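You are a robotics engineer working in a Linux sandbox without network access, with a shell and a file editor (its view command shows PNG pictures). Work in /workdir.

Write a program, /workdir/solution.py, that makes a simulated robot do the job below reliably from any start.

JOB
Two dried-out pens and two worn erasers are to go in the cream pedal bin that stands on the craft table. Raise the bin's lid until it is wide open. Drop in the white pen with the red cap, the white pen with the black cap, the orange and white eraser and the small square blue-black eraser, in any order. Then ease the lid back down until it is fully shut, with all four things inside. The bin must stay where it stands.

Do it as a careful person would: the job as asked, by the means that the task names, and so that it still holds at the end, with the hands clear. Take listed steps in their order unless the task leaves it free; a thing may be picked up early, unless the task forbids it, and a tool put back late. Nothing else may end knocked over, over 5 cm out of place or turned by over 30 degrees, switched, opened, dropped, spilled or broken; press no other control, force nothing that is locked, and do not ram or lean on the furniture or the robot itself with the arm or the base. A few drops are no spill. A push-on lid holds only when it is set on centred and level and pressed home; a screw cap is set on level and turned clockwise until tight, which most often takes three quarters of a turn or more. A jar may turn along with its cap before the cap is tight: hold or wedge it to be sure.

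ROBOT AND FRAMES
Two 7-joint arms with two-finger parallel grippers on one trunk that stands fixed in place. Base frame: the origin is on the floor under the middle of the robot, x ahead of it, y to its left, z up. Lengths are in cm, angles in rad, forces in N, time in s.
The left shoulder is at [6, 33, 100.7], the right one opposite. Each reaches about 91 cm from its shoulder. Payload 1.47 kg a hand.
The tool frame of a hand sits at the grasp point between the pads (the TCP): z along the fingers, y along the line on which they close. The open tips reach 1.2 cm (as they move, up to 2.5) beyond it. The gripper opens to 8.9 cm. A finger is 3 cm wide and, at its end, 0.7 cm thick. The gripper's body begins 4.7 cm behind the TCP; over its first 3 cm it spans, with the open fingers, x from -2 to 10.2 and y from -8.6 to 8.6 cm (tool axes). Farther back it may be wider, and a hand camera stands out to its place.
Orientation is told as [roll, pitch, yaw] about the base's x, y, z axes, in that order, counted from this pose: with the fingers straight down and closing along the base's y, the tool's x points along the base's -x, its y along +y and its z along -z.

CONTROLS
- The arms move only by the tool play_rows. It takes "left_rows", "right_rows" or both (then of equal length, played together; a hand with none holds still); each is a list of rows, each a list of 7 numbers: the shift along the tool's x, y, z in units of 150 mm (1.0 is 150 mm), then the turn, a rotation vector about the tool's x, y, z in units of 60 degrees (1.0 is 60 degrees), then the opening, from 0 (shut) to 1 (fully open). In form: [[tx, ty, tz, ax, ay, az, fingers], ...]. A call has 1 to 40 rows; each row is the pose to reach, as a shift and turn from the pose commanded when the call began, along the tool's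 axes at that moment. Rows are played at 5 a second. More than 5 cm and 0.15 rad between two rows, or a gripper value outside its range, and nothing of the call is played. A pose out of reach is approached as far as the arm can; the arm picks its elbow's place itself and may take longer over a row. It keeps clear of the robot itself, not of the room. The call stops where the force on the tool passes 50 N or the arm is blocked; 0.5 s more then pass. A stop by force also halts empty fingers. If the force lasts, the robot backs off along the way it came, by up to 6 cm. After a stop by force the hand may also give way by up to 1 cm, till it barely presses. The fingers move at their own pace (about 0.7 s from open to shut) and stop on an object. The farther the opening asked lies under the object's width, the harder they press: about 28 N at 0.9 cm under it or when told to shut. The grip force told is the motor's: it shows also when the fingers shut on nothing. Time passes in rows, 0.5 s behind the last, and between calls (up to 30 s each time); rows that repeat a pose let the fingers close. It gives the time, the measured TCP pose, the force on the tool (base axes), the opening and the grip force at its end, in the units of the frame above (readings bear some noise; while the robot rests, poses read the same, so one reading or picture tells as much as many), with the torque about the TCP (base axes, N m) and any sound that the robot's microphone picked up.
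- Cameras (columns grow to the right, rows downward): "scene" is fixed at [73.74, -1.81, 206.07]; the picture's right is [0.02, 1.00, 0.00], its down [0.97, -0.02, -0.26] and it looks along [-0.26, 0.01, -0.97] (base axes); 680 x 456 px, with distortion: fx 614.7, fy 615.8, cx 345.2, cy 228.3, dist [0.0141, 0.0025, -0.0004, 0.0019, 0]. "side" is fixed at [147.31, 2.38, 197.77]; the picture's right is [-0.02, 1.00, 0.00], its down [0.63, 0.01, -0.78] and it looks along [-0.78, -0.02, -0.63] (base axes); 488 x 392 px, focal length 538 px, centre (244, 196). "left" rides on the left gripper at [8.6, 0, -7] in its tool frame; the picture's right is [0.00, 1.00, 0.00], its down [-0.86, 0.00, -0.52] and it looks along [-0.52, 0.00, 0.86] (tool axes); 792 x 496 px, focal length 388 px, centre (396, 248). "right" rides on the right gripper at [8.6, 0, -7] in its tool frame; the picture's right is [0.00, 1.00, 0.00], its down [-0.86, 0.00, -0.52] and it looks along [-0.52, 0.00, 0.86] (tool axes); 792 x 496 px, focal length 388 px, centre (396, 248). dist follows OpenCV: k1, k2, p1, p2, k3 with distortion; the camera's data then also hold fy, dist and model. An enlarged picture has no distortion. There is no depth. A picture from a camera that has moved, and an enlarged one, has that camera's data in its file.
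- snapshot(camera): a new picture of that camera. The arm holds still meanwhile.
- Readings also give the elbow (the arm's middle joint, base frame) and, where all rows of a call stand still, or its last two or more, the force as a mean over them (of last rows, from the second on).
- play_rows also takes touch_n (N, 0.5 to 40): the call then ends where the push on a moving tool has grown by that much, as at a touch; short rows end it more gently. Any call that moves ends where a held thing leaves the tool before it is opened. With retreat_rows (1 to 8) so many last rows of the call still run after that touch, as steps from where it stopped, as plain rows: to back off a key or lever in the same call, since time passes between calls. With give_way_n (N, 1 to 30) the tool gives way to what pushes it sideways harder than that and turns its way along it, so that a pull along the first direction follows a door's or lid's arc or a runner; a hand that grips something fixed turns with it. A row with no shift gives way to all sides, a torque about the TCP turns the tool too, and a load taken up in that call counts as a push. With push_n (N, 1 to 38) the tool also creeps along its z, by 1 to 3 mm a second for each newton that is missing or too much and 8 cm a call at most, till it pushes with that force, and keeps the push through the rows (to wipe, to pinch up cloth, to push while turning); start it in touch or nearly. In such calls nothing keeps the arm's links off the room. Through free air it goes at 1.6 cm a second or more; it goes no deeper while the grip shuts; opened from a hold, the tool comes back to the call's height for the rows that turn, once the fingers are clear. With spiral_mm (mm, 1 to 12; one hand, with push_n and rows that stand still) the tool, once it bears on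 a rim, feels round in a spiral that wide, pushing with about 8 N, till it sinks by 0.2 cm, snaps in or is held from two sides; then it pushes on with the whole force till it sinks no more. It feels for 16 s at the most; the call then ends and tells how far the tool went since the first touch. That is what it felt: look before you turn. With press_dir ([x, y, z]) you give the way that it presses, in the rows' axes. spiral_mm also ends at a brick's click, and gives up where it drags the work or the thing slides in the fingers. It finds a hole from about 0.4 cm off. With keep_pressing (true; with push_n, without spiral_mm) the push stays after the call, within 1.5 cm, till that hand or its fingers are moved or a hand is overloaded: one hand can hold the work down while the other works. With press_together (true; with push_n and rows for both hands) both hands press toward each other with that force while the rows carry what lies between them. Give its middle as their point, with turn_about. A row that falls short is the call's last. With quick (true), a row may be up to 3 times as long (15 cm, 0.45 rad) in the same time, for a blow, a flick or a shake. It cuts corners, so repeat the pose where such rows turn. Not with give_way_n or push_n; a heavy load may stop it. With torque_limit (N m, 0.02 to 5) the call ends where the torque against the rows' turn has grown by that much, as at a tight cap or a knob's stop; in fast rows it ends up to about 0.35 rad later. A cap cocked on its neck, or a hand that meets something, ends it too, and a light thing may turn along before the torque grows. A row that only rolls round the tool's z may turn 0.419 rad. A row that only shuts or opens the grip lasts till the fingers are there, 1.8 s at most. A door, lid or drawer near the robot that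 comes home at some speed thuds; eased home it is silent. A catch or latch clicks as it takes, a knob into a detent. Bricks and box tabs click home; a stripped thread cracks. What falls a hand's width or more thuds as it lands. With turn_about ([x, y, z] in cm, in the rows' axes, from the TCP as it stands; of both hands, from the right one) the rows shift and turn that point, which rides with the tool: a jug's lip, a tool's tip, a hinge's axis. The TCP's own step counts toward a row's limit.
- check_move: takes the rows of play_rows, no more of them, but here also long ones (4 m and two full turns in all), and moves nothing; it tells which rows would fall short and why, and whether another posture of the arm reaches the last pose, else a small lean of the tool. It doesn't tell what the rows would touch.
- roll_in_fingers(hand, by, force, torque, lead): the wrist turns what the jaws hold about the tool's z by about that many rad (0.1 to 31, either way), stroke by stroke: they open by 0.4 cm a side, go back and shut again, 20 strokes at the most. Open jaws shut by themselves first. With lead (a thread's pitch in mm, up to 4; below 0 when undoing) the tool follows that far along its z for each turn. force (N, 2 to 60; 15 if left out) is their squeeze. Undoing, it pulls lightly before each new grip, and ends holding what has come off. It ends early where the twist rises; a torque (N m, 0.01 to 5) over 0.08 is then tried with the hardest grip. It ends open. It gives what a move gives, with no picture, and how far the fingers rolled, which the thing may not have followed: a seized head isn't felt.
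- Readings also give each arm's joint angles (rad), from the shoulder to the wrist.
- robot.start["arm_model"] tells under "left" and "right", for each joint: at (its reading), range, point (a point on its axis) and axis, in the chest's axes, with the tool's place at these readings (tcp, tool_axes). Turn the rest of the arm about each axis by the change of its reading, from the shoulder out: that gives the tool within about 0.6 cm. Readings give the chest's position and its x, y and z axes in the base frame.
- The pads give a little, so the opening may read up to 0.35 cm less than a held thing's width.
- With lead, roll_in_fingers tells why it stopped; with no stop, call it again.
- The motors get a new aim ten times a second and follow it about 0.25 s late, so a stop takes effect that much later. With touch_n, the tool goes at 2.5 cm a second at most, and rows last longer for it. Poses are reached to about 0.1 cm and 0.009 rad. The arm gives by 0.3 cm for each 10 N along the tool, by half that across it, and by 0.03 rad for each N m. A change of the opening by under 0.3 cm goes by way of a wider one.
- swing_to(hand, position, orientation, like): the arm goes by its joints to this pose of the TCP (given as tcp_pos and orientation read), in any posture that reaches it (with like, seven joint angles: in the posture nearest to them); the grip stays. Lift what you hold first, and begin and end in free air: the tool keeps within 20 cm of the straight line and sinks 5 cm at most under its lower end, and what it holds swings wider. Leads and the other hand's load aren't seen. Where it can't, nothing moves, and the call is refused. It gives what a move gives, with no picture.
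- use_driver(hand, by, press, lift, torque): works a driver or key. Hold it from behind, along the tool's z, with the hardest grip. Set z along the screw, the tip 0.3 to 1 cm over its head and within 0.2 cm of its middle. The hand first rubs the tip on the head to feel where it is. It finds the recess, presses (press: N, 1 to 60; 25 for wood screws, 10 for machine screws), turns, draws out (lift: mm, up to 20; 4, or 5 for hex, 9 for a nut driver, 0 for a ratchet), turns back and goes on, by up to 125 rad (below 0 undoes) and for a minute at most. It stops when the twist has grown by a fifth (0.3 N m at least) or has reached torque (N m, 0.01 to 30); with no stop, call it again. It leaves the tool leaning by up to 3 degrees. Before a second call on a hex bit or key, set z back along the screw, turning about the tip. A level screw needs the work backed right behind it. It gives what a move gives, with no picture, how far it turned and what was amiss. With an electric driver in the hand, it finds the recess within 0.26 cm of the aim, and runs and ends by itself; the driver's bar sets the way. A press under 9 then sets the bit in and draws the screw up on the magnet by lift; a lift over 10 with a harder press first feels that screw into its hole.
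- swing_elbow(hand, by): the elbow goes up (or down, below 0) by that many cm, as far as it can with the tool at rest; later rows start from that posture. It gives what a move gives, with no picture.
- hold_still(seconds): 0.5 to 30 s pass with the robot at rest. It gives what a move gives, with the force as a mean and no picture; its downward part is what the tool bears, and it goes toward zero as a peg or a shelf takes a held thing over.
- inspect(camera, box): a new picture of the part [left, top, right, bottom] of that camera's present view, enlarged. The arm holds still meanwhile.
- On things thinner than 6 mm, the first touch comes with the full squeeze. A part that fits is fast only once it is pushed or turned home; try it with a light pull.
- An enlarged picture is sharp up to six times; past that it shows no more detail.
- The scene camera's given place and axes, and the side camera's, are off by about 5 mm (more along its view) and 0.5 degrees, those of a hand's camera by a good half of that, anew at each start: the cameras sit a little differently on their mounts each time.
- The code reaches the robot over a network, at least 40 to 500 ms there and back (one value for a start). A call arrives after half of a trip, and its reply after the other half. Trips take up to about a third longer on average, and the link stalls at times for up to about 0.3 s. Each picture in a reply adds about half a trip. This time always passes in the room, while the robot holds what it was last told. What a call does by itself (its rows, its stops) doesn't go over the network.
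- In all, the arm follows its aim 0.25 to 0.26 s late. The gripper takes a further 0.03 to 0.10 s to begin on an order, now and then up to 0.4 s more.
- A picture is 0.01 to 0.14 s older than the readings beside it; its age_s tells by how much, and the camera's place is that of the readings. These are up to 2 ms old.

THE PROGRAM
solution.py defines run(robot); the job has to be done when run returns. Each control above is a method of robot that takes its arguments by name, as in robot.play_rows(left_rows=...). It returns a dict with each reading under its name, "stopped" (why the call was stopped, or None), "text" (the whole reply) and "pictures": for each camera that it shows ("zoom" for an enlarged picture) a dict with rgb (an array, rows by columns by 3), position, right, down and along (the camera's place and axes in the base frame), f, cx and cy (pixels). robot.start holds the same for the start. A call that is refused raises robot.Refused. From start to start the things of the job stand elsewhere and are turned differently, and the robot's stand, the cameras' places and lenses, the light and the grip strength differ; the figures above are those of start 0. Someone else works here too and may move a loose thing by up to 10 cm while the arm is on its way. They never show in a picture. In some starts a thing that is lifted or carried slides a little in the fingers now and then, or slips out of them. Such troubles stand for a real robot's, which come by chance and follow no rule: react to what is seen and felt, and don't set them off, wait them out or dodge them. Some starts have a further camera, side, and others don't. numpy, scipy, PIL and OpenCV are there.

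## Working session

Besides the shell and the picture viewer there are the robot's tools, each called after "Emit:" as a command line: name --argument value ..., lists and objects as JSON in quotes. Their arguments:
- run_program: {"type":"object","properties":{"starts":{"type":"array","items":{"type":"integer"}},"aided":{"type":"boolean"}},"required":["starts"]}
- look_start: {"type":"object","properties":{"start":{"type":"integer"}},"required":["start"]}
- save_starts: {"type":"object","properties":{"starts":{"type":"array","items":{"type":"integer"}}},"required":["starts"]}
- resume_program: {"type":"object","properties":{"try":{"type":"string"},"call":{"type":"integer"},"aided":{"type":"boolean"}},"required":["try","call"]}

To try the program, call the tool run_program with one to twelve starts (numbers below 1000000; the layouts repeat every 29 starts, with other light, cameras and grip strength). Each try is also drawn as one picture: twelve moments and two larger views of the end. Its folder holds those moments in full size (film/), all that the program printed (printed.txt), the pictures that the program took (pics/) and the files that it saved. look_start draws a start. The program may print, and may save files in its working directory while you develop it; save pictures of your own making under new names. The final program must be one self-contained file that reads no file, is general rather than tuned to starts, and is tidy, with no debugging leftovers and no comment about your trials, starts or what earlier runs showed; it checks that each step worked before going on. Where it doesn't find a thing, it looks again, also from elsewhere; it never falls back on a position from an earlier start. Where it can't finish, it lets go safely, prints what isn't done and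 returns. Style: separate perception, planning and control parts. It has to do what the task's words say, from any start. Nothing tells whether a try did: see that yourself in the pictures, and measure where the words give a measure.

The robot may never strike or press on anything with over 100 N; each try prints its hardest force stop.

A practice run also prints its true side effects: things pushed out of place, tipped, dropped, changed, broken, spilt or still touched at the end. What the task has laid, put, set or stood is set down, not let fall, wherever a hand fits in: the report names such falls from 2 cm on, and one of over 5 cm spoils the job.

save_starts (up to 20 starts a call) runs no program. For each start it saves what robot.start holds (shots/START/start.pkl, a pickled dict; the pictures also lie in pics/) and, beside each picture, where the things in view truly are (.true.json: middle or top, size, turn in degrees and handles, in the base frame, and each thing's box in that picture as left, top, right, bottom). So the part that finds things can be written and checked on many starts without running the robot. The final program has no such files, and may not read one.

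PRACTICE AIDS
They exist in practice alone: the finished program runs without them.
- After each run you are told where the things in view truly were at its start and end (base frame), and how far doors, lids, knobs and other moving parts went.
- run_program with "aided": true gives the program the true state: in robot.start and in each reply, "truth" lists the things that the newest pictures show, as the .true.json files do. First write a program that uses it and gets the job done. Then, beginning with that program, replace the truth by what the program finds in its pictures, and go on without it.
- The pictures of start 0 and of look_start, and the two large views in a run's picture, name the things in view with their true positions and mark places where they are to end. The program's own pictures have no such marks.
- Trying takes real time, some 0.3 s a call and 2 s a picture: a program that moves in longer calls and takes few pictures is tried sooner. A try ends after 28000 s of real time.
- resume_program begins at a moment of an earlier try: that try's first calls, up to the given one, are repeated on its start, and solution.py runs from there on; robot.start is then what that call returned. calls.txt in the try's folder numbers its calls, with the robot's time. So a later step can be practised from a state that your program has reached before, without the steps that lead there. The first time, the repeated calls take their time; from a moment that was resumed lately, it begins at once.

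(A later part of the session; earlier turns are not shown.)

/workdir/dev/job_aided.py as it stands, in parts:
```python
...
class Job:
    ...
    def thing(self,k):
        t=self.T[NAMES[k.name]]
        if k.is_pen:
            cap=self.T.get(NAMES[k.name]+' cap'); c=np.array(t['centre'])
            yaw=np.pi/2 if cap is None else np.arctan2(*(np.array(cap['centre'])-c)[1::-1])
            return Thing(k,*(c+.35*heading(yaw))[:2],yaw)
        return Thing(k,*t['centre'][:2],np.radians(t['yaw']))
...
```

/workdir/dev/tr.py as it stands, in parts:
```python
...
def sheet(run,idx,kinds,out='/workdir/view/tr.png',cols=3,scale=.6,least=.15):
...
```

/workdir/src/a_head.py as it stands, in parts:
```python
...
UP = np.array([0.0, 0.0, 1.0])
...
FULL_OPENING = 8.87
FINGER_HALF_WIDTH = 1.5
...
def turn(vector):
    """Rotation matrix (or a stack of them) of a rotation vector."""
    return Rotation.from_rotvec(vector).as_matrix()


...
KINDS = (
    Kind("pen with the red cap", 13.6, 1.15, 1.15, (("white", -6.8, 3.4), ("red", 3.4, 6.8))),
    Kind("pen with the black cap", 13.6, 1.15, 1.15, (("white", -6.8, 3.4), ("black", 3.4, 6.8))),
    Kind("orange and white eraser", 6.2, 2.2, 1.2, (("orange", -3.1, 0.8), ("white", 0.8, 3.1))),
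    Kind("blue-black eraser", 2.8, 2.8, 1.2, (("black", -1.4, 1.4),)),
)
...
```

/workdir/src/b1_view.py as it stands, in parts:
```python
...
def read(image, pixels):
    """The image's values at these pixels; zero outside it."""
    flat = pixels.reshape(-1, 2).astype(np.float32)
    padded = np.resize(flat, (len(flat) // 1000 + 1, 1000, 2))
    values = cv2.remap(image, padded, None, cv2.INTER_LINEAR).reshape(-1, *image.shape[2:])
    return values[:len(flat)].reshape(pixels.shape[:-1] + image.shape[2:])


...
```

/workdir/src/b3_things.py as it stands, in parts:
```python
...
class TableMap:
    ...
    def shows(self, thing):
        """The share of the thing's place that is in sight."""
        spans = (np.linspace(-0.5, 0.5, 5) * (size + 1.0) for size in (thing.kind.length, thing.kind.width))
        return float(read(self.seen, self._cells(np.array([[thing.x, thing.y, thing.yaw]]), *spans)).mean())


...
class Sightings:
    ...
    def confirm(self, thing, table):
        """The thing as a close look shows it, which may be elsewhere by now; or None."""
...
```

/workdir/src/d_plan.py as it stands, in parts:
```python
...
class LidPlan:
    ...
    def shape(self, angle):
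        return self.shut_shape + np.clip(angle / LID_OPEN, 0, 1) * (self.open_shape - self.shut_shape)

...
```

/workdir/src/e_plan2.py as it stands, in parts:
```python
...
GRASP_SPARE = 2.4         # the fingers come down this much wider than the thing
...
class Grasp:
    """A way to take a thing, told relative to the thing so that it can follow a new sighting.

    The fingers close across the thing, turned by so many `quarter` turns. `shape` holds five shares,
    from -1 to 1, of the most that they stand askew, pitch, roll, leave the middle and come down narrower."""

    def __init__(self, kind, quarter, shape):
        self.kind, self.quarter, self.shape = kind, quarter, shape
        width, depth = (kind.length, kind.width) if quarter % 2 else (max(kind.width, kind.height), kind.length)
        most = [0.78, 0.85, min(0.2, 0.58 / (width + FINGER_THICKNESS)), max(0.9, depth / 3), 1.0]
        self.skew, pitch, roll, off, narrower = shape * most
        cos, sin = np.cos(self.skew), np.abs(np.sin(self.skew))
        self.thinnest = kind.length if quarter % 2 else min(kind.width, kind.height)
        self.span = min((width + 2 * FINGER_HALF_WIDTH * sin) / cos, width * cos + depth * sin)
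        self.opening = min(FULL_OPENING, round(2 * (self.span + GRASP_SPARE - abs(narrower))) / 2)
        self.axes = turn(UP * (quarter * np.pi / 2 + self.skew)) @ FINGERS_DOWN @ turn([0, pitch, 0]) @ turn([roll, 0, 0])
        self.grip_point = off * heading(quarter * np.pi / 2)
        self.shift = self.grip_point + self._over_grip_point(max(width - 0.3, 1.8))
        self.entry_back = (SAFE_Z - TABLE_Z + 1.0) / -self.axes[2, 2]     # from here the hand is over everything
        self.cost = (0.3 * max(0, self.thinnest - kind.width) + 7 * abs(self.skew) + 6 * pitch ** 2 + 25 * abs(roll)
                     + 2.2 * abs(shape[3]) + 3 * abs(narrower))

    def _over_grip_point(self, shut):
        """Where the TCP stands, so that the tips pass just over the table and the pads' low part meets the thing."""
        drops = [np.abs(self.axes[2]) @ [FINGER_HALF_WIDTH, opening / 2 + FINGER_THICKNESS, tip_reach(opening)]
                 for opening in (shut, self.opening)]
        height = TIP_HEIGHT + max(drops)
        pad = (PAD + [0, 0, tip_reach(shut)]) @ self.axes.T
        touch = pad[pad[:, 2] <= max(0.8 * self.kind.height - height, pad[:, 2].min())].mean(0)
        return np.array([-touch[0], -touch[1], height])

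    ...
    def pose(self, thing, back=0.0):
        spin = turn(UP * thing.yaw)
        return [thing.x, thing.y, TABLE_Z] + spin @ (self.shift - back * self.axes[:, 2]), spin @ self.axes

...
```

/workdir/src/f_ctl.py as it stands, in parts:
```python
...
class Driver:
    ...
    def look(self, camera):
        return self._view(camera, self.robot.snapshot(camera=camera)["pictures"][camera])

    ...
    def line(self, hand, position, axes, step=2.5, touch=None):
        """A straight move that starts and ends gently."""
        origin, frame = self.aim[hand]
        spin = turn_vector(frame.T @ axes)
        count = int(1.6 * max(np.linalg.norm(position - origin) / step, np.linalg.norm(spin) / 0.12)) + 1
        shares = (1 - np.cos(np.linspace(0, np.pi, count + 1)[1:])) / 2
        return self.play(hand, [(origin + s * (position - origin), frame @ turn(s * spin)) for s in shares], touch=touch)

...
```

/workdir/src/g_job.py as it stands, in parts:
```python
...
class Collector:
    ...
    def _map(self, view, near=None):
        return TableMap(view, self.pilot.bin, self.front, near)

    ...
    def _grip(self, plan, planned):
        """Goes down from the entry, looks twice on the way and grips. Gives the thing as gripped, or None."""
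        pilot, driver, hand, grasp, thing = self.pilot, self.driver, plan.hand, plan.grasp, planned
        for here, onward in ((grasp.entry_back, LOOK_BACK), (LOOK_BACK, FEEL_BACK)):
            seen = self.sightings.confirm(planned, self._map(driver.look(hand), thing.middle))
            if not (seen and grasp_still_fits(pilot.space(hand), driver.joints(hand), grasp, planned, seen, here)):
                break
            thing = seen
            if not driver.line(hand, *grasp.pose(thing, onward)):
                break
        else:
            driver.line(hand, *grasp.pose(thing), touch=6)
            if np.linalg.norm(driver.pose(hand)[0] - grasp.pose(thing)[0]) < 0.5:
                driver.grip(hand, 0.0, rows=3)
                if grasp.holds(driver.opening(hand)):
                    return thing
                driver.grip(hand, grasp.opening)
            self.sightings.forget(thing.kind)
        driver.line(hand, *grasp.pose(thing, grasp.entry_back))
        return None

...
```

Emit:
run_program --starts '[78,79,80,81,82,83]'

```text
start 78: the program ran to its end; ended at 848 s after 334 calls; force stops 0; side effects: none; picture: runs/033_start78/film.png
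truly, at the start (base frame, cm): pedal bin lid middle [62.1, 10.1, 112.3], turned to -0.0 degrees (shut 0.0, open 94.0); eraser middle [41.5, 20.5, 76.6], turned -135.0 degrees; pedal bin middle [62.0, 10.1, 93.2], turned 105.0 degrees; navy eraser block middle [46.2, -24.2, 76.6], turned 108.0 degrees; black fine liner middle [47.1, -14.7, 76.6], turned 0.0 degrees; red fine liner middle [46.0, 36.4, 76.6], turned 0.0 degrees
truly, at the end (base frame, cm): pedal bin lid middle [62.1, 10.1, 112.3], turned to -0.0 degrees (shut 0.0, open 94.0); eraser middle [64.5, 14.0, 79.0], turned -117.0 degrees; pedal bin middle [62.0, 10.1, 93.2], turned 105.0 degrees; navy eraser block middle [63.1, 9.6, 80.1], turned 46.0 degrees
truly, parts that move: pedal bin lid turns from 0 (shut) to 94 (open) degrees: -0 at the start, -0 to 94 on the way, -0 at the end; pedal turns from 0 (shut) to 6 (open) degrees: -0 at the start, -0 to -0 on the way, -0 at the end; stamping platform lid turns from 0 (shut) to 115 (open) degrees: -0.2 at the start, -0.2 to -0.2 on the way, -0.2 at the end; heat tool switch slides from 0 (shut) to 8 (open) mm: 0 at the start, 0 to 0 on the way, 0 at the end; stamp cleaner pump slides from 0 (shut) to 6 (open) mm: -0 at the start, -0 to -0 on the way, -0 at the end; clings drawer slides from 0 (shut) to 95 (open) mm: 0 at the start, 0 to 0 on the way, 0 at the end; tag punch lever turns from 24 (shut) to 0 (open) degrees: 24 at the start, 24 to 24 on the way, 24 at the end
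L(70,12) L(70,12) BIN 61.91 10.17 yaw 14.1 (+90: 104.1) n=6 
ARC left c0.6 0>94 t=86 seen 95 
red ca t=98 (45.9 36.8 90 s1.00) 0.1/s1.00 0.2/s0.88 l c6.8 q0[0,0,9,-9,0] w1.01 
  NOTARR t=126 left stopped in row 8 (left hand): the held thing left the tool; the commanded pose is now the measured one [-8.7 21.7 -8.2] [0.8, -1.0, -0.2] w0.01 <thud> NOTRAVEL left True NOTIN [53. 31. 76.] AFAR 
red ca t=131 (47.8 34.0 90 s0.96) 0.2/s1.00 0.2/s0.98 l c5.8 q0[0,0,9,-9,0] w1.41 <thud> 
black  t=186 (47.2 -15.1 90 s0.94) None l c12.0 q0[3,-1,-9,8,9] NOGRIP AFAR 
black  t=216 (47.2 -15.1 90 s0.94) (46.8 -14.0 88 s0.99) (46.8 -13.9 88 s0.97) r c12.4 q0[9,-2,-9,7,9] w0.99 
  NOTARR t=246 right stopped in row 4 (right hand): the held thing left the tool; the commanded pose is now the measured one [ -5.5   0.8 -16.4] [-0.6, -0.8, 0.2] w0.00 NOTIN [ 48. -10.  76.] AFAR L(48,-10) 
black  t=269 (49.8 -14.2 136 s0.59) 0.4/s1.00 0.4/s1.00 
  NOTARR t=299 left None [ 0.  -0.3  0.6] [-1.9, 0.7, 10.3] w0.47 l c10.8 q0[9,2,-7,9,6] NOGRIP AFAR L(50,-15) 
black  t=321 (50.1 -16.2 175 s0.95) 
  NOTARR t=341 left None [-0.1  0.1 -0.8] [0.1, 0.0, -0.1] w5.49 0.2/s0.95 0.2/s0.95 l c9.4 q0[8,2,-9,7,9] w1.09 
  NOTARR t=371 left stopped in row 4 (left hand): the held thing left the tool; the commanded pose is now the measured one [-0.3  0.7  4.3] [0.3, 0.0, 0.4] w0.00 <thud> NOTIN [60. 14. 76.] AFAR L(51,28) L(72,28) L(41,10) L(83,10) L(51,-8) L(72,-8) L(72,46) L(45,46) L(72,-46) L(45,-46) 
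black  t=532 None 
orange t=532 (41.8 20.8 -136 s0.88) 0.6/s0.72 0.6/s0.66 
  NOTARR t=579 left None [0.3 0.  0.5] [-1.2, 3.9, 13.3] w0.01 
  NOTARR t=585 left None [-0.2 -0.1 -0.5] [0.7, -0.6, 0.2] w7.00 l c11.4 q0[-9,1,-9,0,9] NOGRIP AFAR 
orange t=592 (42.8 18.2 -178 s0.99) 0.7/s0.96 0.6/s0.96 l c11.3 q1[-9,7,-9,0,9] NOGRIP AFAR 
orange t=647 (42.6 18.1 -134 s0.97) 0.9/s1.00 0.9/s1.00 r c10.8 q0[-9,6,-8,0,9] w2.38 <thud> 
blue-b t=705 (45.9 -24.1 17 s0.82) 0.5/s0.88 0.5/s0.67 l c11.5 q0[2,7,-9,0,9] w2.96 <thud> 
ARC left c0.7 94>0 t=833 seen 0 Done: all four things are in the bin and its lid is shut.
cpu 78 t 847

start 79: the program ran to its end; ended at 517 s after 191 calls; force stops 0; side effects: none; picture: runs/033_start79/film.png
truly, at the start (base frame, cm): pedal bin lid middle [52.9, 5.8, 112.3], turned to -0.0 degrees (shut 0.0, open 94.0); eraser middle [45.8, 41.6, 76.6], turned 58.0 degrees; pedal bin middle [52.9, 5.7, 93.2], turned -173.0 degrees; navy eraser block middle [43.7, -23.3, 76.6], turned 13.0 degrees; black fine liner middle [37.1, -19.7, 76.6], turned 0.0 degrees; red fine liner middle [36.0, 31.4, 76.6], turned 0.0 degrees
truly, at the end (base frame, cm): pedal bin lid middle [52.9, 5.8, 112.3], turned to -0.0 degrees (shut 0.0, open 94.0); pedal bin middle [52.9, 5.7, 93.2], turned -173.0 degrees; navy eraser block middle [53.1, 3.8, 79.0], turned 29.0 degrees
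truly, parts that move: pedal bin lid turns from 0 (shut) to 94 (open) degrees: -0 at the start, -0 to 94 on the way, -0 at the end; pedal turns from 0 (shut) to 6 (open) degrees: -0 at the start, -0 to -0 on the way, -0 at the end; heat tool switch slides from 0 (shut) to 8 (open) mm: 0 at the start, 0 to 0 on the way, 0 at the end; stamp cleaner pump slides from 0 (shut) to 6 (open) mm: -0 at the start, -0 to -0 on the way, -0 at the end; stamping platform lid turns from 0 (shut) to 115 (open) degrees: -0.2 at the start, -0.2 to -0.2 on the way, -0.2 at the end; seal press lever turns from 24 (shut) to 0 (open) degrees: 24 at the start, 24 to 24 on the way, 24 at the end
L(53,14) L(53,14) L(52,14) BIN 52.86 5.88 yaw 97.0 (+90: -173.0) n=7 
ARC right c1.0 0>94 t=74 seen 95 
red ca t=90 (36.1 31.8 90 s1.00) 0.3/s1.00 0.4/s0.60 l c6.2 q0[9,0,0,-9,9] w1.42 <thud> 
black  t=139 (37.2 -19.0 89 s1.00) 0.3/s1.00 0.3/s1.00 l c4.8 q0[-9,0,-9,8,0] NOGRIP AFAR 
black  t=177 (40.2 -18.8 69 s0.99) 0.8/s0.98 0.9/s0.82 r c11.8 q0[-7,0,-9,8,-1] w1.00 <thud> 
orange t=220 (46.7 42.4 58 s0.99) (45.6 41.8 59 s1.00) (45.6 41.7 59 s1.00) l c7.2 q0[0,5,9,-9,-9] w2.34 <thud> 
blue-b t=275 (43.7 -23.1 14 s0.84) 0.1/s0.88 0.1/s0.91 r c11.8 q0[9,-1,9,-9,9] NOGRIP AFAR L(42,-22) 
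blue-b t=319 (42.8 -22.2 -4 s0.87) 0.2/s0.90 0.2/s0.90 l c9.5 q0[8,-5,9,-6,9] w3.14 
  NOTARR t=347 left stopped in row 4 (left hand): the held thing left the tool; the commanded pose is now the measured one [  8.6   2.2 -16.9] [0.1, -0.4, 1.0] w0.00 NOTIN [ 41. -22.  76.] AFAR 
blue-b t=360 (43.7 -21.7 4 s0.60) 0.7/s0.91 0.8/s0.81 r c11.0 q1[9,-6,9,-9,8] w3.07 
  NOTARR t=385 right stopped in row 4 (right hand): the held thing left the tool; the commanded pose is now the measured one [ -5.    9.8 -16.9] [0.3, -0.8, 1.0] w0.00 NOTIN [ 43. -24.  76.] AFAR 
blue-b t=396 (43.9 -21.3 7 s0.57) 0.9/s0.87 0.9/s0.89 l c9.8 q0[2,-7,9,-9,9] w2.97 <thud> 
ARC right c0.8 94>0 t=502 seen 0 Done: all four things are in the bin and its lid is shut.
cpu 58 t 516

start 80: the program ran to its end; ended at 475 s after 200 calls; force stops 0; side effects: none; picture: runs/033_start80/film.png
truly, at the start (base frame, cm): pedal bin lid middle [43.6, 4.9, 112.3], turned to -0.0 degrees (shut 0.0, open 94.0); eraser middle [43.7, 28.8, 76.6], turned -151.0 degrees; pedal bin middle [43.6, 4.8, 93.2], turned 178.0 degrees; navy eraser block middle [49.7, -33.6, 76.6], turned -78.0 degrees; black fine liner middle [37.1, -19.7, 76.6], turned 0.0 degrees; red fine liner middle [36.0, 31.4, 76.6], turned 0.0 degrees
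truly, at the end (base frame, cm): pedal bin lid middle [43.6, 4.9, 112.3], turned to -0.0 degrees (shut 0.0, open 94.0); eraser middle [42.0, 6.4, 79.7], turned 157.0 degrees; pedal bin middle [43.6, 4.8, 93.2], turned 178.0 degrees; navy eraser block middle [52.8, 3.8, 79.8], turned 118.0 degrees
truly, parts that move: pedal bin lid turns from 0 (shut) to 94 (open) degrees: -0 at the start, -0 to 94 on the way, -0 at the end; pedal turns from 0 (shut) to 6 (open) degrees: -0 at the start, -0 to -0 on the way, -0 at the end; heat tool switch slides from 0 (shut) to 8 (open) mm: 0 at the start, 0 to 0 on the way, 0 at the end; stamp cleaner pump slides from 0 (shut) to 6 (open) mm: -0 at the start, -0 to -0 on the way, -0 at the end; seal press lever turns from 24 (shut) to 0 (open) degrees: 24 at the start, 24 to 24 on the way, 24 at the end
L(44,13) L(44,13) BIN 43.76 4.73 yaw 88.2 (+90: 178.2) n=6 
ARC right c0.9 0>94 t=64 seen 90 
red ca t=85 (36.2 31.5 90 s1.00) 0.6/s0.68 0.9/s0.66 l c7.9 q0[-1,-7,9,9,-9] w1.23 <thud> 
black  t=128 (37.2 -19.3 89 s0.99) 0.1/s0.98 0.2/s0.97 r c6.9 q0[9,-7,0,9,-9] w1.43 <thud> 
orange t=189 (44.5 29.2 -151 s0.84) (43.4 28.7 -152 s0.99) (43.3 28.7 -152 s1.00) 
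  NOTARR t=235 left stopped in row 3 (left hand): the held thing left the tool; the commanded pose is now the measured one [ 0.2 -0.1  0.6] [0.9, -1.3, 1.4] w0.02 l c9.3 q0[9,1,9,-9,0] NOGRIP AFAR 
orange t=252 (43.7 28.7 -109 s0.99) 1.0/s1.00 (42.9 28.1 -109 s1.00) 
  NOTARR t=278 left None [0.3 0.1 0.6] [0.0, 0.7, 10.3] w0.00 
  NOTARR t=283 left None [-0.2 -0.2 -0.5] [-0.2, 0.2, -0.7] w8.05 l c11.3 q0[9,0,9,-8,0] NOGRIP AFAR 
orange t=298 (44.4 28.3 -68 s1.00) 0.9/s1.00 0.8/s1.00 l c9.2 q0[9,5,9,-9,0] w2.56 <thud> 
blue-b t=338 (50.0 -33.7 12 s0.66) 0.2/s0.91 0.3/s0.92 r c13.4 q0[-6,-5,9,8,7] w3.58 <thud> 
ARC right c0.9 94>0 t=462 seen 0 Done: all four things are in the bin and its lid is shut.
cpu 48 t 475

start 81: the program ran to its end; ended at 531 s after 180 calls; force stops 0; side effects: none; picture: runs/033_start81/film.png
truly, at the start (base frame, cm): pedal bin lid middle [52.9, -1.3, 112.3], turned to -0.0 degrees (shut 0.0, open 94.0); eraser middle [46.9, 16.5, 76.6], turned 110.0 degrees; pedal bin middle [52.9, -1.2, 93.2], turned -2.0 degrees; navy eraser block middle [36.7, -37.0, 76.6], turned -71.0 degrees; black fine liner middle [37.1, -24.7, 76.6], turned 0.0 degrees; red fine liner middle [36.0, 26.4, 76.6], turned 0.0 degrees
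truly, at the end (base frame, cm): pedal bin lid middle [52.9, -1.3, 112.3], turned to -0.0 degrees (shut 0.0, open 94.0); eraser middle [54.1, -3.3, 79.0], turned 31.0 degrees; pedal bin middle [52.9, -1.2, 93.2], turned -2.0 degrees; navy eraser block middle [53.7, -2.7, 80.1], turned 32.0 degrees
truly, parts that move: pedal bin lid turns from 0 (shut) to 94 (open) degrees: -0 at the start, -0 to 94 on the way, -0 at the end; pedal turns from 0 (shut) to 6 (open) degrees: -0 at the start, -0 to -0 on the way, -0 at the end; stamp cleaner pump slides from 0 (shut) to 6 (open) mm: -0 at the start, -0 to -0 on the way, -0 at the end; heat tool switch slides from 0 (shut) to 8 (open) mm: 0 at the start, 0 to 0 on the way, 0 at the end; stamping platform lid turns from 0 (shut) to 115 (open) degrees: -0.2 at the start, -0.2 to -0.2 on the way, -0.2 at the end
L(53,-10) L(53,-10) BIN 52.81 -1.27 yaw 268.6 (+90: -1.4) n=6 
ARC left c0.9 0>94 t=72 seen 94 
red ca t=92 (36.2 26.6 90 s1.00) 0.4/s0.97 0.5/s0.64 r c11.3 q0[0,1,9,-9,9] w1.11 <thud> 
black  t=145 (37.0 -24.4 89 s1.00) 0.1/s1.00 None r c8.9 q0[-9,5,-9,-9,-6] NOGRIP 
black  t=164 (37.0 -24.3 89 s1.00) 0.1/s0.79 None r c11.0 q0[-5,2,-9,-9,-9] NOGRIP 
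black  t=180 (37.0 -24.2 89 s0.79) 0.3/s1.00 0.5/s0.60 
  NOTARR t=228 left stopped in row 3 (left hand): the held thing left the tool; the commanded pose is now the measured one [-0.1 -0.2  0.6] [0.2, 0.3, 1.8] w0.01 l c10.1 q0[-9,3,-9,-9,-9] NOGRIP AFAR 
black  t=248 (35.4 -24.7 49 s1.00) 0.4/s0.99 0.3/s0.59 l c10.2 q0[-9,7,-6,-7,-9] w1.14 <thud> 
orange t=293 (47.0 16.5 107 s1.00) 0.4/s0.87 0.6/s0.79 l c8.1 q0[-1,-7,8,0,9] NOGRIP AFAR 
orange t=336 (49.0 23.0 109 s1.00) 0.7/s0.99 0.8/s0.97 l c8.9 q0[2,-8,9,0,9] w2.33 <thud> 
blue-b t=394 (37.0 -37.1 18 s0.81) 0.5/s0.91 0.6/s0.84 r c4.1 q1[0,0,-9,9,9] w2.87 <thud> 
ARC left c0.5 94>0 t=516 seen 0 Done: all four things are in the bin and its lid is shut.
cpu 57 t 530

start 82: the program ran to its end; ended at 1388 s after 655 calls; force stops 0; side effects: red pen on the floor; red pen/cap on the floor; picture: runs/033_start82/film.png
truly, at the start (base frame, cm): pedal bin lid middle [45.8, 5.9, 112.3], turned to -0.0 degrees (shut 0.0, open 94.0); eraser middle [45.4, 42.7, 76.6], turned 13.0 degrees; pedal bin middle [45.8, 5.8, 93.2], turned -161.0 degrees; navy eraser block middle [45.5, -35.2, 76.6], turned -143.0 degrees; black fine liner middle [37.1, -19.7, 76.6], turned 0.0 degrees; red fine liner middle [36.0, 31.4, 76.6], turned 0.0 degrees
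truly, at the end (base frame, cm): pedal bin lid middle [45.8, 5.9, 112.3], turned to -0.0 degrees (shut 0.0, open 94.0); pedal bin middle [45.8, 5.8, 93.2], turned -161.0 degrees; navy eraser block middle [74.6, -0.7, 76.8], turned -66.0 degrees
truly, parts that move: pedal bin lid turns from 0 (shut) to 94 (open) degrees: -0 at the start, -0 to 94 on the way, -0 at the end; pedal turns from 0 (shut) to 6 (open) degrees: -0 at the start, -0 to -0 on the way, -0 at the end; stamping platform lid turns from 0 (shut) to 115 (open) degrees: -0.2 at the start, -0.2 to -0.2 on the way, -0.2 at the end; heat tool switch slides from 0 (shut) to 8 (open) mm: 0 at the start, 0 to 0 on the way, 0 at the end; stamp cleaner pump slides from 0 (shut) to 6 (open) mm: -0 at the start, -0 to -0 on the way, -0 at the end; tag punch lever turns from 24 (shut) to 0 (open) degrees: 24 at the start, 24 to 24 on the way, 24 at the end; clings drawer slides from 0 (shut) to 95 (open) mm: 0 at the start, 0 to 0 on the way, 0 at the end; seal press lever turns from 24 (shut) to 0 (open) degrees: 24 at the start, 24 to 24 on the way, 24 at the end
33) L(31,35) L(35,24) L(45,46) L(56,24) L(25,6) L(72,46) L(67,6) L(35,-12) L(56,-12) L(45,-46) L(72,-46) 
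red ca t=403 None 0.1/s0.48 None l c10.8 q0[-9,5,8,-8,9] NOGRIP 
black  t=424 (37.0 -19.9 89 s0.97) 0.5/s0.99 None r c7.8 q0[9,6,0,-9,9] NOGRIP 
black  t=452 (37.4 -19.5 89 s0.99) 0.2/s1.00 None r c9.2 q0[9,2,0,-9,9] NOGRIP 
black  t=463 (37.4 -19.3 88 s1.00) 0.2/s0.99 0.2/s0.53 r c7.4 q0[9,7,0,-9,9] w1.20 <thud> 
orange t=509 (45.3 42.8 15 s1.00) 0.3/s1.00 0.4/s1.00 l c4.0 q1[-9,0,-9,-9,0] NOGRIP AFAR 
orange t=546 (42.5 36.4 19 s0.96) 0.4/s1.00 0.3/s1.00 
  NOTARR t=567 left stopped in row 1 (left hand): the held thing left the tool; the commanded pose is now the measured one [0.3 0.1 0.6] [-0.5, -0.3, 6.3] w0.00 l c9.6 q0[-8,0,-9,-9,0] NOGRIP AFAR 
orange t=576 (42.9 35.7 -16 s0.97) 0.2/s1.00 0.2/s1.00 l c5.0 q1[-9,0,-9,-9,0] NOGRIP AFAR 
orange t=622 (41.2 35.9 28 s0.93) 0.3/s1.00 0.4/s0.98 
  NOTARR t=642 left None [ 0.2 -0.2  0.5] [-1.0, -2.1, 20.0] w0.01 
  NOTARR t=648 left None [-0.1  0.1 -0.8] [-0.3, 0.6, 0.6] w8.47 l c11.6 q0[-9,1,-9,-9,0] NOGRIP AFAR 
orange t=652 (42.1 36.5 -14 s0.80) 0.3/s0.93 0.3/s0.90 
  NOTARR t=670 left None [ 0.5 -0.1  1. ] [0.5, 0.1, 20.3] w0.00 
  NOTARR t=676 left None [-0.1  0.2 -1. ] [-1.2, 1.2, 0.6] w8.46 l c7.0 q1[-9,0,-9,-6,0] NOGRIP AFAR 
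orange t=680 (42.4 38.0 27 s0.96) 0.3/s1.00 0.4/s1.00 l c11.8 q0[-4,2,-9,-9,0] w2.28 <thud> 
blue-b t=719 (45.5 -36.0 38 s0.62) 0.8/s0.93 0.8/s0.95 r c9.1 q1[-9,-3,0,0,9] w3.98 
  NOTARR t=764 right stopped in row 14 (right hand): the held thing left the tool; the commanded pose is now the measured one [ 14.6 -36.3  16.2] [-0.5, 1.5, 1.4] w0.00 <thud> NOTRAVEL right True NOTIN [ 60. -29.  76.] AFAR L(60,-29) L(56,-12) L(72,-46) L(45,-46) L(35,-12) L(67,6) L(25,6) L(56,24) L(35,24) L(72,46) L(45,46) 
blue-b t=882 None AFAR L(33,33) L(31,35) L(35,24) L(45,46) L(56,24) L(25,6) L(72,46) L(67,6) L(35,-12) L(56,-12) L(45,-46) L(72,-46) 
red ca t=990 None 0.1/s0.49 0.2/s0.48 <thud> l c6.9 q0[9,0,9,8,-9] NOGRIP AFAR L(33,33) L(35,24) L(45,46) L(56,24) L(25,6) L(72,46) L(67,6) L(35,-12) L(56,-12) L(45,-46) L(72,-46) 
red ca t=1156 None 
blue-b t=1156 (74.6 -0.8 23 s0.50) None r c38.2 q0[1,-5,-9,6,0] NOGRIP AFAR L(75,-1) L(67,6) L(56,-12) L(56,24) L(35,-12) L(72,-46) L(35,24) L(72,46) L(25,6) L(45,-46) L(45,46) 
blue-b t=1309 None 
ARC right c0.6 94>0 t=1374 seen 0 Not done: the pen with the red cap is not in the bin.
Not done: the blue-black eraser is not in the bin.
cpu 159 t 1388

start 83: the program ran to its end; ended at 733 s after 298 calls; force stops 0; side effects: none; picture: runs/033_start83/film.png
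truly, at the start (base frame, cm): pedal bin lid middle [56.8, -11.9, 112.3], turned to -0.0 degrees (shut 0.0, open 94.0); eraser middle [60.6, 29.9, 76.6], turned -30.0 degrees; pedal bin middle [56.8, -11.8, 93.2], turned 3.0 degrees; navy eraser block middle [68.5, -35.5, 76.6], turned 39.0 degrees; black fine liner middle [47.1, -34.7, 76.6], turned 0.0 degrees; red fine liner middle [46.0, 16.4, 76.6], turned 0.0 degrees
truly, at the end (base frame, cm): pedal bin lid middle [56.8, -11.9, 112.3], turned to -0.0 degrees (shut 0.0, open 94.0); eraser middle [55.1, -9.0, 79.5], turned -8.0 degrees; pedal bin middle [56.8, -11.8, 93.2], turned 3.0 degrees; navy eraser block middle [48.3, -15.3, 79.0], turned -118.0 degrees
truly, parts that move: pedal bin lid turns from 0 (shut) to 94 (open) degrees: -0 at the start, -0 to 94 on the way, -0 at the end; pedal turns from 0 (shut) to 6 (open) degrees: -0 at the start, -0 to -0 on the way, -0 at the end; stamping platform lid turns from 0 (shut) to 115 (open) degrees: -0.2 at the start, -0.2 to -0.2 on the way, -0.2 at the end; heat tool switch slides from 0 (shut) to 8 (open) mm: 0 at the start, 0 to 0 on the way, 0 at the end; stamp cleaner pump slides from 0 (shut) to 6 (open) mm: -0 at the start, -0 to -0 on the way, -0 at the end; seal press lever turns from 24 (shut) to 0 (open) degrees: 24 at the start, 24 to 24 on the way, 24 at the end; tag punch lever turns from 24 (shut) to 0 (open) degrees: 24 at the start, 24 to 24 on the way, 24 at the end
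L(57,-20) L(57,-20) BIN 56.71 -11.63 yaw 272.9 (+90: 2.9) n=6 
ARC left c1.0 0>94 t=66 seen 95 
red ca t=84 (46.0 17.2 90 s0.80) 0.5/s1.00 0.5/s1.00 r c7.9 q0[-9,0,-9,4,-9] NOGRIP AFAR 
red ca t=121 (47.4 17.6 70 s0.81) 0.8/s1.00 0.8/s1.00 
  NOTARR t=147 right None [0.  0.1 0.6] [-1.9, -2.6, 9.2] w0.01 
  NOTARR t=152 right None [-0.1 -0.  -0.6] [-0.6, -0.7, 0.3] w5.96 r c7.9 q0[-9,1,-7,8,-9] NOGRIP AFAR 
red ca t=166 (49.6 17.2 50 s0.85) 0.8/s1.00 0.8/s0.97 
  NOTARR t=190 right None [0.  0.2 0.5] [-1.6, -0.5, 8.3] w0.02 
  NOTARR t=196 right None [ 0.  -0.1 -0.5] [0.2, 0.0, 0.1] w6.51 r c8.8 q0[-9,2,-8,9,-5] NOGRIP AFAR 
red ca t=208 (50.5 17.3 37 s0.90) 0.8/s0.98 0.8/s0.97 r c9.6 q0[-9,6,-9,9,-8] w1.03 
  NOTARR t=234 right stopped in row 4 (right hand): the held thing left the tool; the commanded pose is now the measured one [ 10.4  -4.6 -16.5] [0.9, -0.6, 1.4] w0.01 NOTIN [46. 15. 76.] AFAR 
red ca t=246 (50.9 14.8 -6 s0.92) 0.9/s0.98 0.9/s0.96 l c9.4 q0[-9,0,-7,7,-8] w1.15 <thud> 
black  t=286 (46.4 -34.8 89 s0.94) None r c6.2 q0[0,-7,9,0,0] NOGRIP AFAR 
black  t=323 (46.4 -34.8 89 s0.96) (47.2 -33.8 89 s0.69) (47.3 -33.6 89 s0.77) r c8.2 q0[0,-4,9,0,0] NOGRIP AFAR 
black  t=364 (48.9 -35.0 88 s0.97) (49.8 -33.5 88 s0.56) None r c8.8 q0[0,-7,9,0,0] NOGRIP AFAR 
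black  t=399 (48.9 -34.9 87 s0.98) (49.8 -34.1 88 s0.79) (49.8 -34.0 88 s0.85) r c10.2 q0[0,0,9,0,0] w1.05 <thud> 
orange t=442 (60.2 31.0 -27 s0.98) (60.9 29.8 -29 s0.95) l c14.5 q0[9,-4,8,9,-7] NOGRIP 
orange t=469 (60.9 29.8 -29 s0.95) 0.5/s1.00 0.6/s1.00 l c14.0 q0[8,2,9,9,-9] NOGRIP AFAR 
orange t=516 (61.1 33.6 10 s0.98) (61.8 32.6 5 s0.99) l c14.1 q0[8,-4,9,9,-9] NOGRIP 
orange t=528 (61.8 32.6 5 s0.99) 0.5/s1.00 0.5/s1.00 l c19.5 q0[7,2,6,9,-9] w2.20 <thud> 
blue-b t=576 (67.7 -36.0 39 s0.86) 0.9/s0.88 0.9/s0.83 r c7.9 q0[9,6,0,8,9] NOGRIP AFAR 
blue-b t=614 (67.3 -33.3 50 s0.87) (68.1 -32.6 50 s0.87) (68.0 -32.5 49 s0.87) r c9.7 q0[9,0,0,9,9] w3.98 <thud> 
ARC left c1.0 94>0 t=719 seen 0 Done: all four things are in the bin and its lid is shut.
cpu 100 t 733
```

```bash
cd /workdir/dev && head -c 1500 ../runs/033_start82/printed.txt; echo; python tr.py 033_start82 | sed "s/[(),']//g"
```

```text
L(42,13) L(43,14) L(43,14) L(43,14) BIN 45.84 5.86 yaw 108.9 (+90: -161.1) n=8 
ARC right c0.8 0>94 t=78 seen 94 
red ca t=96 (36.1 31.8 90 s1.00) 0.1/s1.00 None l c8.1 q0[-9,6,9,-9,7] NOGRIP 
red ca t=113 (36.1 31.7 90 s1.00) 0.1/s0.99 None l c9.5 q0[-5,7,9,-9,9] NOGRIP 
red ca t=132 (36.1 31.6 89 s0.99) 0.2/s0.94 0.2/s0.55 
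  NOTARR t=163 left None [ 0.4 -0.1  0.6] [2.7, 1.4, 16.7] w0.00 
  NOTARR t=169 left None [-0.3 -0.  -0.6] [0.5, 0.5, -0.1] w5.51 l c9.2 q0[-9,4,9,-9,9] NOGRIP AFAR 
red ca t=185 (35.0 31.6 77 s0.95) 0.2/s0.86 None l c9.4 q0[-9,3,9,-9,9] NOGRIP 
red ca t=201 (35.2 31.7 78 s0.86) 0.1/s1.00 0.1/s0.62 
  NOTARR t=229 left None [0.4 0.  0.6] [2.4, 1.1, 13.9] w0.00 
  NOTARR t=234 left None [-0.3 -0.  -0.6] [0.2, 0.7, 0.2] w6.00 l c12.6 q0[-9,0,9,-6,9] NOGRIP AFAR 
red ca t=252 (32.2 33.2 39 s0.56) 0.4/s0.70 None l c9.9 q0[-9,4,8,-8,9] NOGRIP 
red ca t=266 (32.6 33.4 42 s0.70) 0.3/s0.66 0.2/s0.57 
  NOTARR t=299 right None [0.  0.1 0.6] [-0.3, -1.0, 6.9] w0.00 
  NOTARR t=304 right None [ 0.1 -0.  -0.6] [0.4, 0.2, -0.3] w5.99 r c10.6 q0[-9,4,9,-9,6] NOGRIP AFAR L(33,33) L(31,35) L(35,24) L(45,46) L(56,24) L(25,6) L(72,46) L(67,6) L(35,-12) L(56,-12) L(45,-46) L(72,-46) 
red ca t=403 None 0.1/s0.48 None l c10.8 q0[-9,5,8,-8,9] NOGRIP 
black  t=424 (37.0 -19.9 89 s0.97) 0.5/s0.99 None r c7.8 q0[9,6,0,-9,9] NOGRIP 
black  t=452 (37.4 -19.5 89 s0.99) 0.2/s1.00 None r c9.2 q0[9,2,0,-9,9] NOGRIP 
black  t=463 (37.4 -19.3 88 s1.00) 0.2/s0.99 0.2/s0.53 r c7.4 q0[9,7
033_start82 [0 0 si 1 0 sc 2 0 le 3 0 ri 4 13 le 5 17 le 6 20 le 7 25 le 8 96 sc 9 108 le 10 111 le 11 127 le 12 130 le 13 155 le 14 157 le 15 185 si 16 185 sc 17 196 le 18 199 le 19 220 le 20 222 le 21 252 si 22 252 sc 23 262 le 24 264 le 25 290 ri 26 292 ri 27 316 si 28 316 sc 29 322 le 30 326 le 31 329 le 32 349 le 33 353 le 34 362 le 35 370 le 36 373 le 37 388 ri 38 394 ri 39 398 ri 40 403 ri 41 419 le 42 422 le 43 446 ri 44 449 ri 45 459 ri 46 461 ri 47 480 ri 48 483 ri 49 529 le 50 531 le 51 546 si 52 546 sc 53 558 le 54 561 le 55 576 si 56 576 sc 57 596 le 58 598 le 59 622 si 60 622 sc 61 633 le 62 636 le 63 652 si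 64 652 sc 65 661 le 66 664 le 67 680 si 68 680 sc 69 690 le 70 692 le 71 748 ri 72 751 ri 73 779 si 74 779 sc 75 790 ri 76 795 ri 77 798 ri 78 804 ri 79 827 le 80 838 le 81 850 ri 82 864 le 83 870 le 84 875 le 85 882 le 86 895 si 87 895 sc 88 904 le 89 906 le 90 910 le 91 920 le 92 924 le 93 938 ri 94 957 le 95 962 le 96 977 ri 97 983 ri 98 986 ri 99 990 ri 100 1017 le 101 1020 le 102 1044 si 103 1044 sc 104 1067 le 105 1073 le 106 1080 le 107 1084 le 108 1100 ri 109 1117 le 110 1126 le 111 1138 ri 112 1143 ri 113 1152 ri 114 1156 ri 115 1174 ri 116 1182 si 117 1182 sc 118 1193 ri 119 1198 ri 120 1202 ri 121 1217 le 122 1230 ri 123 1242 ri 124 1257 le 125 1267 le 126 1282 ri 127 1290 ri 128 1309 le 129 1322 sc 130 1388 sc]
```

```bash
cd /workdir/dev && python -c "
from tr import *
sheet('033_start82',[10,25,26,28,30,42,101,74,80,114,115,118],[KINDS[0],KINDS[3]],cols=3,scale=.7,least=.25)"
```

```text
(no output)
```

View /workdir/view/tr.png

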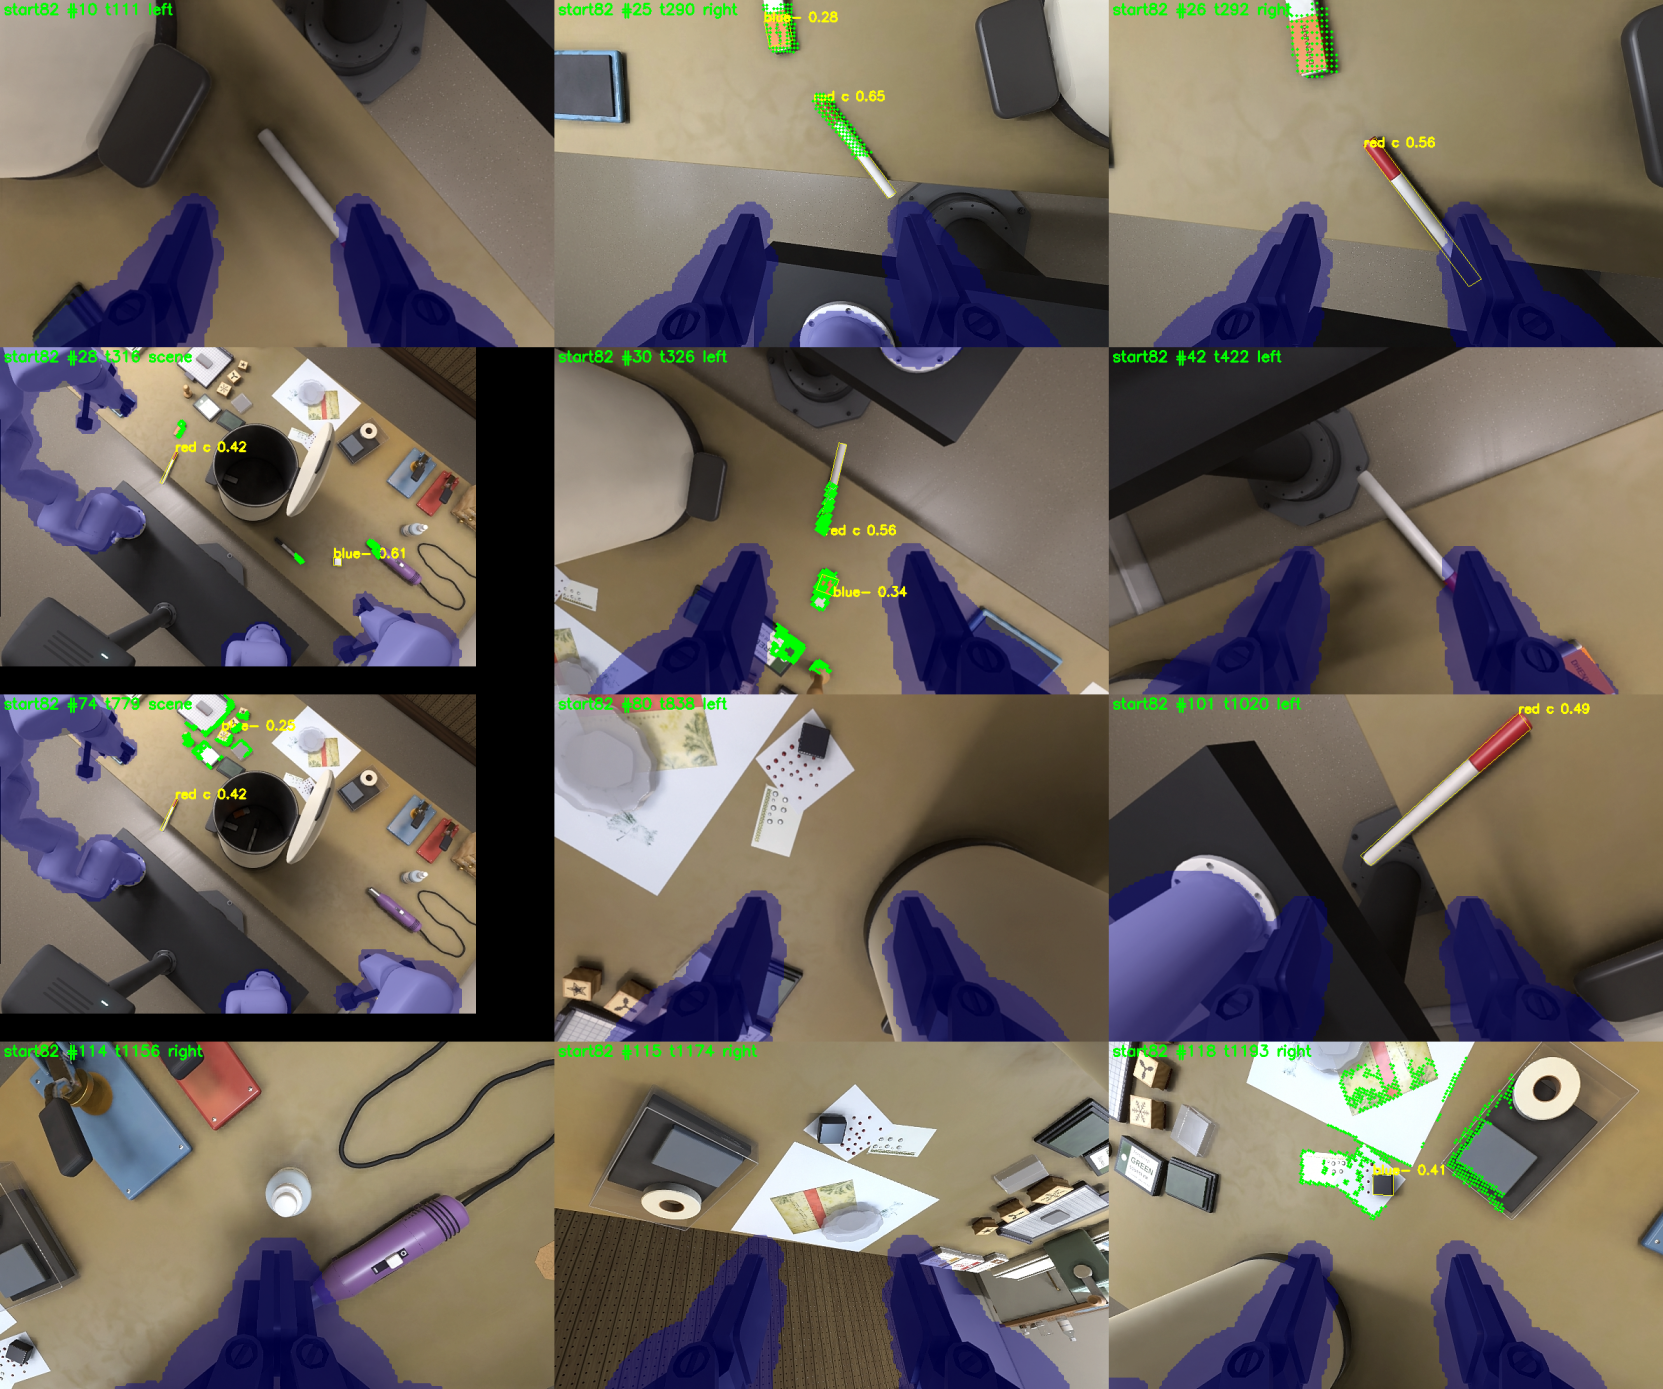

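```bash
cd /workdir && python - <<'E'
s=open('src/e_plan2.py').read()
old=s[s.index("        most = [0.78"):s.index("        self.axes = turn(UP * (quarter")]
new='''        self.skew, pitch, off = shape[:3] * [0.5 if kind.is_block else 0.7, 0.85, max(0.9, depth / 3)]
        cos, sin = np.cos(self.skew), np.abs(np.sin(self.skew))
        self.thinnest = kind.length if quarter % 2 else min(kind.width, kind.height)
        self.span = min((width + 2 * FINGER_HALF_WIDTH * sin) / cos, width * cos + depth * sin)
        self.opening = min(FULL_OPENING, round(2 * (self.span + GRASP_SPARE - abs(shape[4]))) / 2)
        roll = shape[3] * (0.25 if kind.is_pen else 0.4) / (self.span + 1.9)      # both tips stay low on the thing
'''
s=s.replace(old,new)
old=s[s.index("        self.cost = (0.3 * max(0"):s.index("    def _over_grip_point")]
new='''        oddness = np.abs(shape) @ [1.0, 0.3, 0.6, 0.7, 0.5]
        self.cost = 0.3 * max(0, self.thinnest - kind.width) + 3 * pitch ** 2 + 3 * oddness * (1 + oddness)

'''
s=s.replace(old,new)
s=s.replace("of the most that they stand askew, pitch, roll, leave the middle and come down narrower.","of the most that they stand askew, pitch, leave the middle, roll and come down narrower.")
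open('src/e_plan2.py','w').write(s)

s=open('src/g_job.py').read()
s=s.replace('''            seen = self.sightings.confirm(planned, self._map(driver.look(hand), thing.middle))
''','''            table = self._map(driver.look(hand), thing.middle)
            partly_hidden = thing is not planned and table.shows(thing) < 0.9
            seen = self.sightings.confirm(planned, table) or (partly_hidden and thing)
''')
s=s.replace("if not driver.line(hand, *grasp.pose(thing, onward)):","if not driver.line(hand, *grasp.pose(thing, onward), touch=6):")
open('src/g_job.py','w').write(s)
E
cat dev/t_t3.py dev/t_t3s.py
```

```text
from lib import *
import time,pickle
part=int(sys.argv[1]); out=[]; t0=time.time(); n=0
SH=list(KINDS)+[KINDS[2].on_edge(),KINDS[3].on_edge()]
for id,tag,c,v,T,b in all_views(starts=range(part,40,2),runs=RUNS[part::2]):
    o=v.position+v.axes[:,2]*(TABLE_Z-v.position[2])/v.axes[2,2]
    s=int(id[1:] if tag=='start' else id.split('start')[1])
    M=TableMap(v,b,front(s),o if tag in('entry','look') else None); n+=1
    TT=[true_thing(k,T) for k in KINDS]
    for j,k in enumerate(SH):
        t=true_thing(k,T); F=M.find(k); vis=0
        if t: vis=M.shows(t)
        hit=[f for f in F if t and np.linalg.norm(f.middle-t.middle)<3]; fal=[f for f in F if f not in hit and not any(x and x.covers(f) for x in TT)]
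        out.append(dict(id=id,tag=tag,c=c,k=j,vis=vis,t=t and (t.x,t.y,t.yaw),hit=hit and (hit[0].x,hit[0].y,hit[0].yaw,hit[0].score),fal=fal and (fal[0].x,fal[0].y,fal[0].yaw,fal[0].score),n=n,scale=t and v.scale(t.middle)))
pickle.dump(out,open(f'/tmp/t3_{part}.pkl','wb')); print(n,(time.time()-t0)/n)
import pickle,numpy as np,collections
O=sum((pickle.load(open(f'/tmp/t3_{p}.pkl','rb')) for p in(0,1)),[])
wrap=lambda a,p:(a+p/2)%p-p/2
grp=lambda o:'near' if o['tag'] in('entry','look') else 'hand' if o['c'] in('left','right') else o['c']
for k in range(6):
  for g in('near','hand','scene','zoom','side'):
    S=[o for o in O if o['k']==k and grp(o)==g]; V=[o for o in S if o['vis']>.95]; H=[o for o in V if o['hit']]
    sc=[o['hit'][3] if o['hit'] else 0 for o in V]; fa=[o['fal'][3] if o['fal'] else 0 for o in S]
    e=[np.hypot(o['hit'][0]-o['t'][0],o['hit'][1]-o['t'][1]) for o in H]; a=[abs(np.degrees(wrap(o['hit'][2]-o['t'][2],np.pi/2 if k==3 else 2*np.pi))) for o in H]
    P=lambda x,q,f='%.2f':' '.join(f%z for z in np.percentile(x,q))
    print(k,g.ljust(5),'%3d'%len(V),'true',P(sc,[0,3,10,50]),'| false',P(fa,[50,90,97,100]),'| err',P(e,[50,90,100]),'| yaw',P(a,[50,90,100],'%.0f'))
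```

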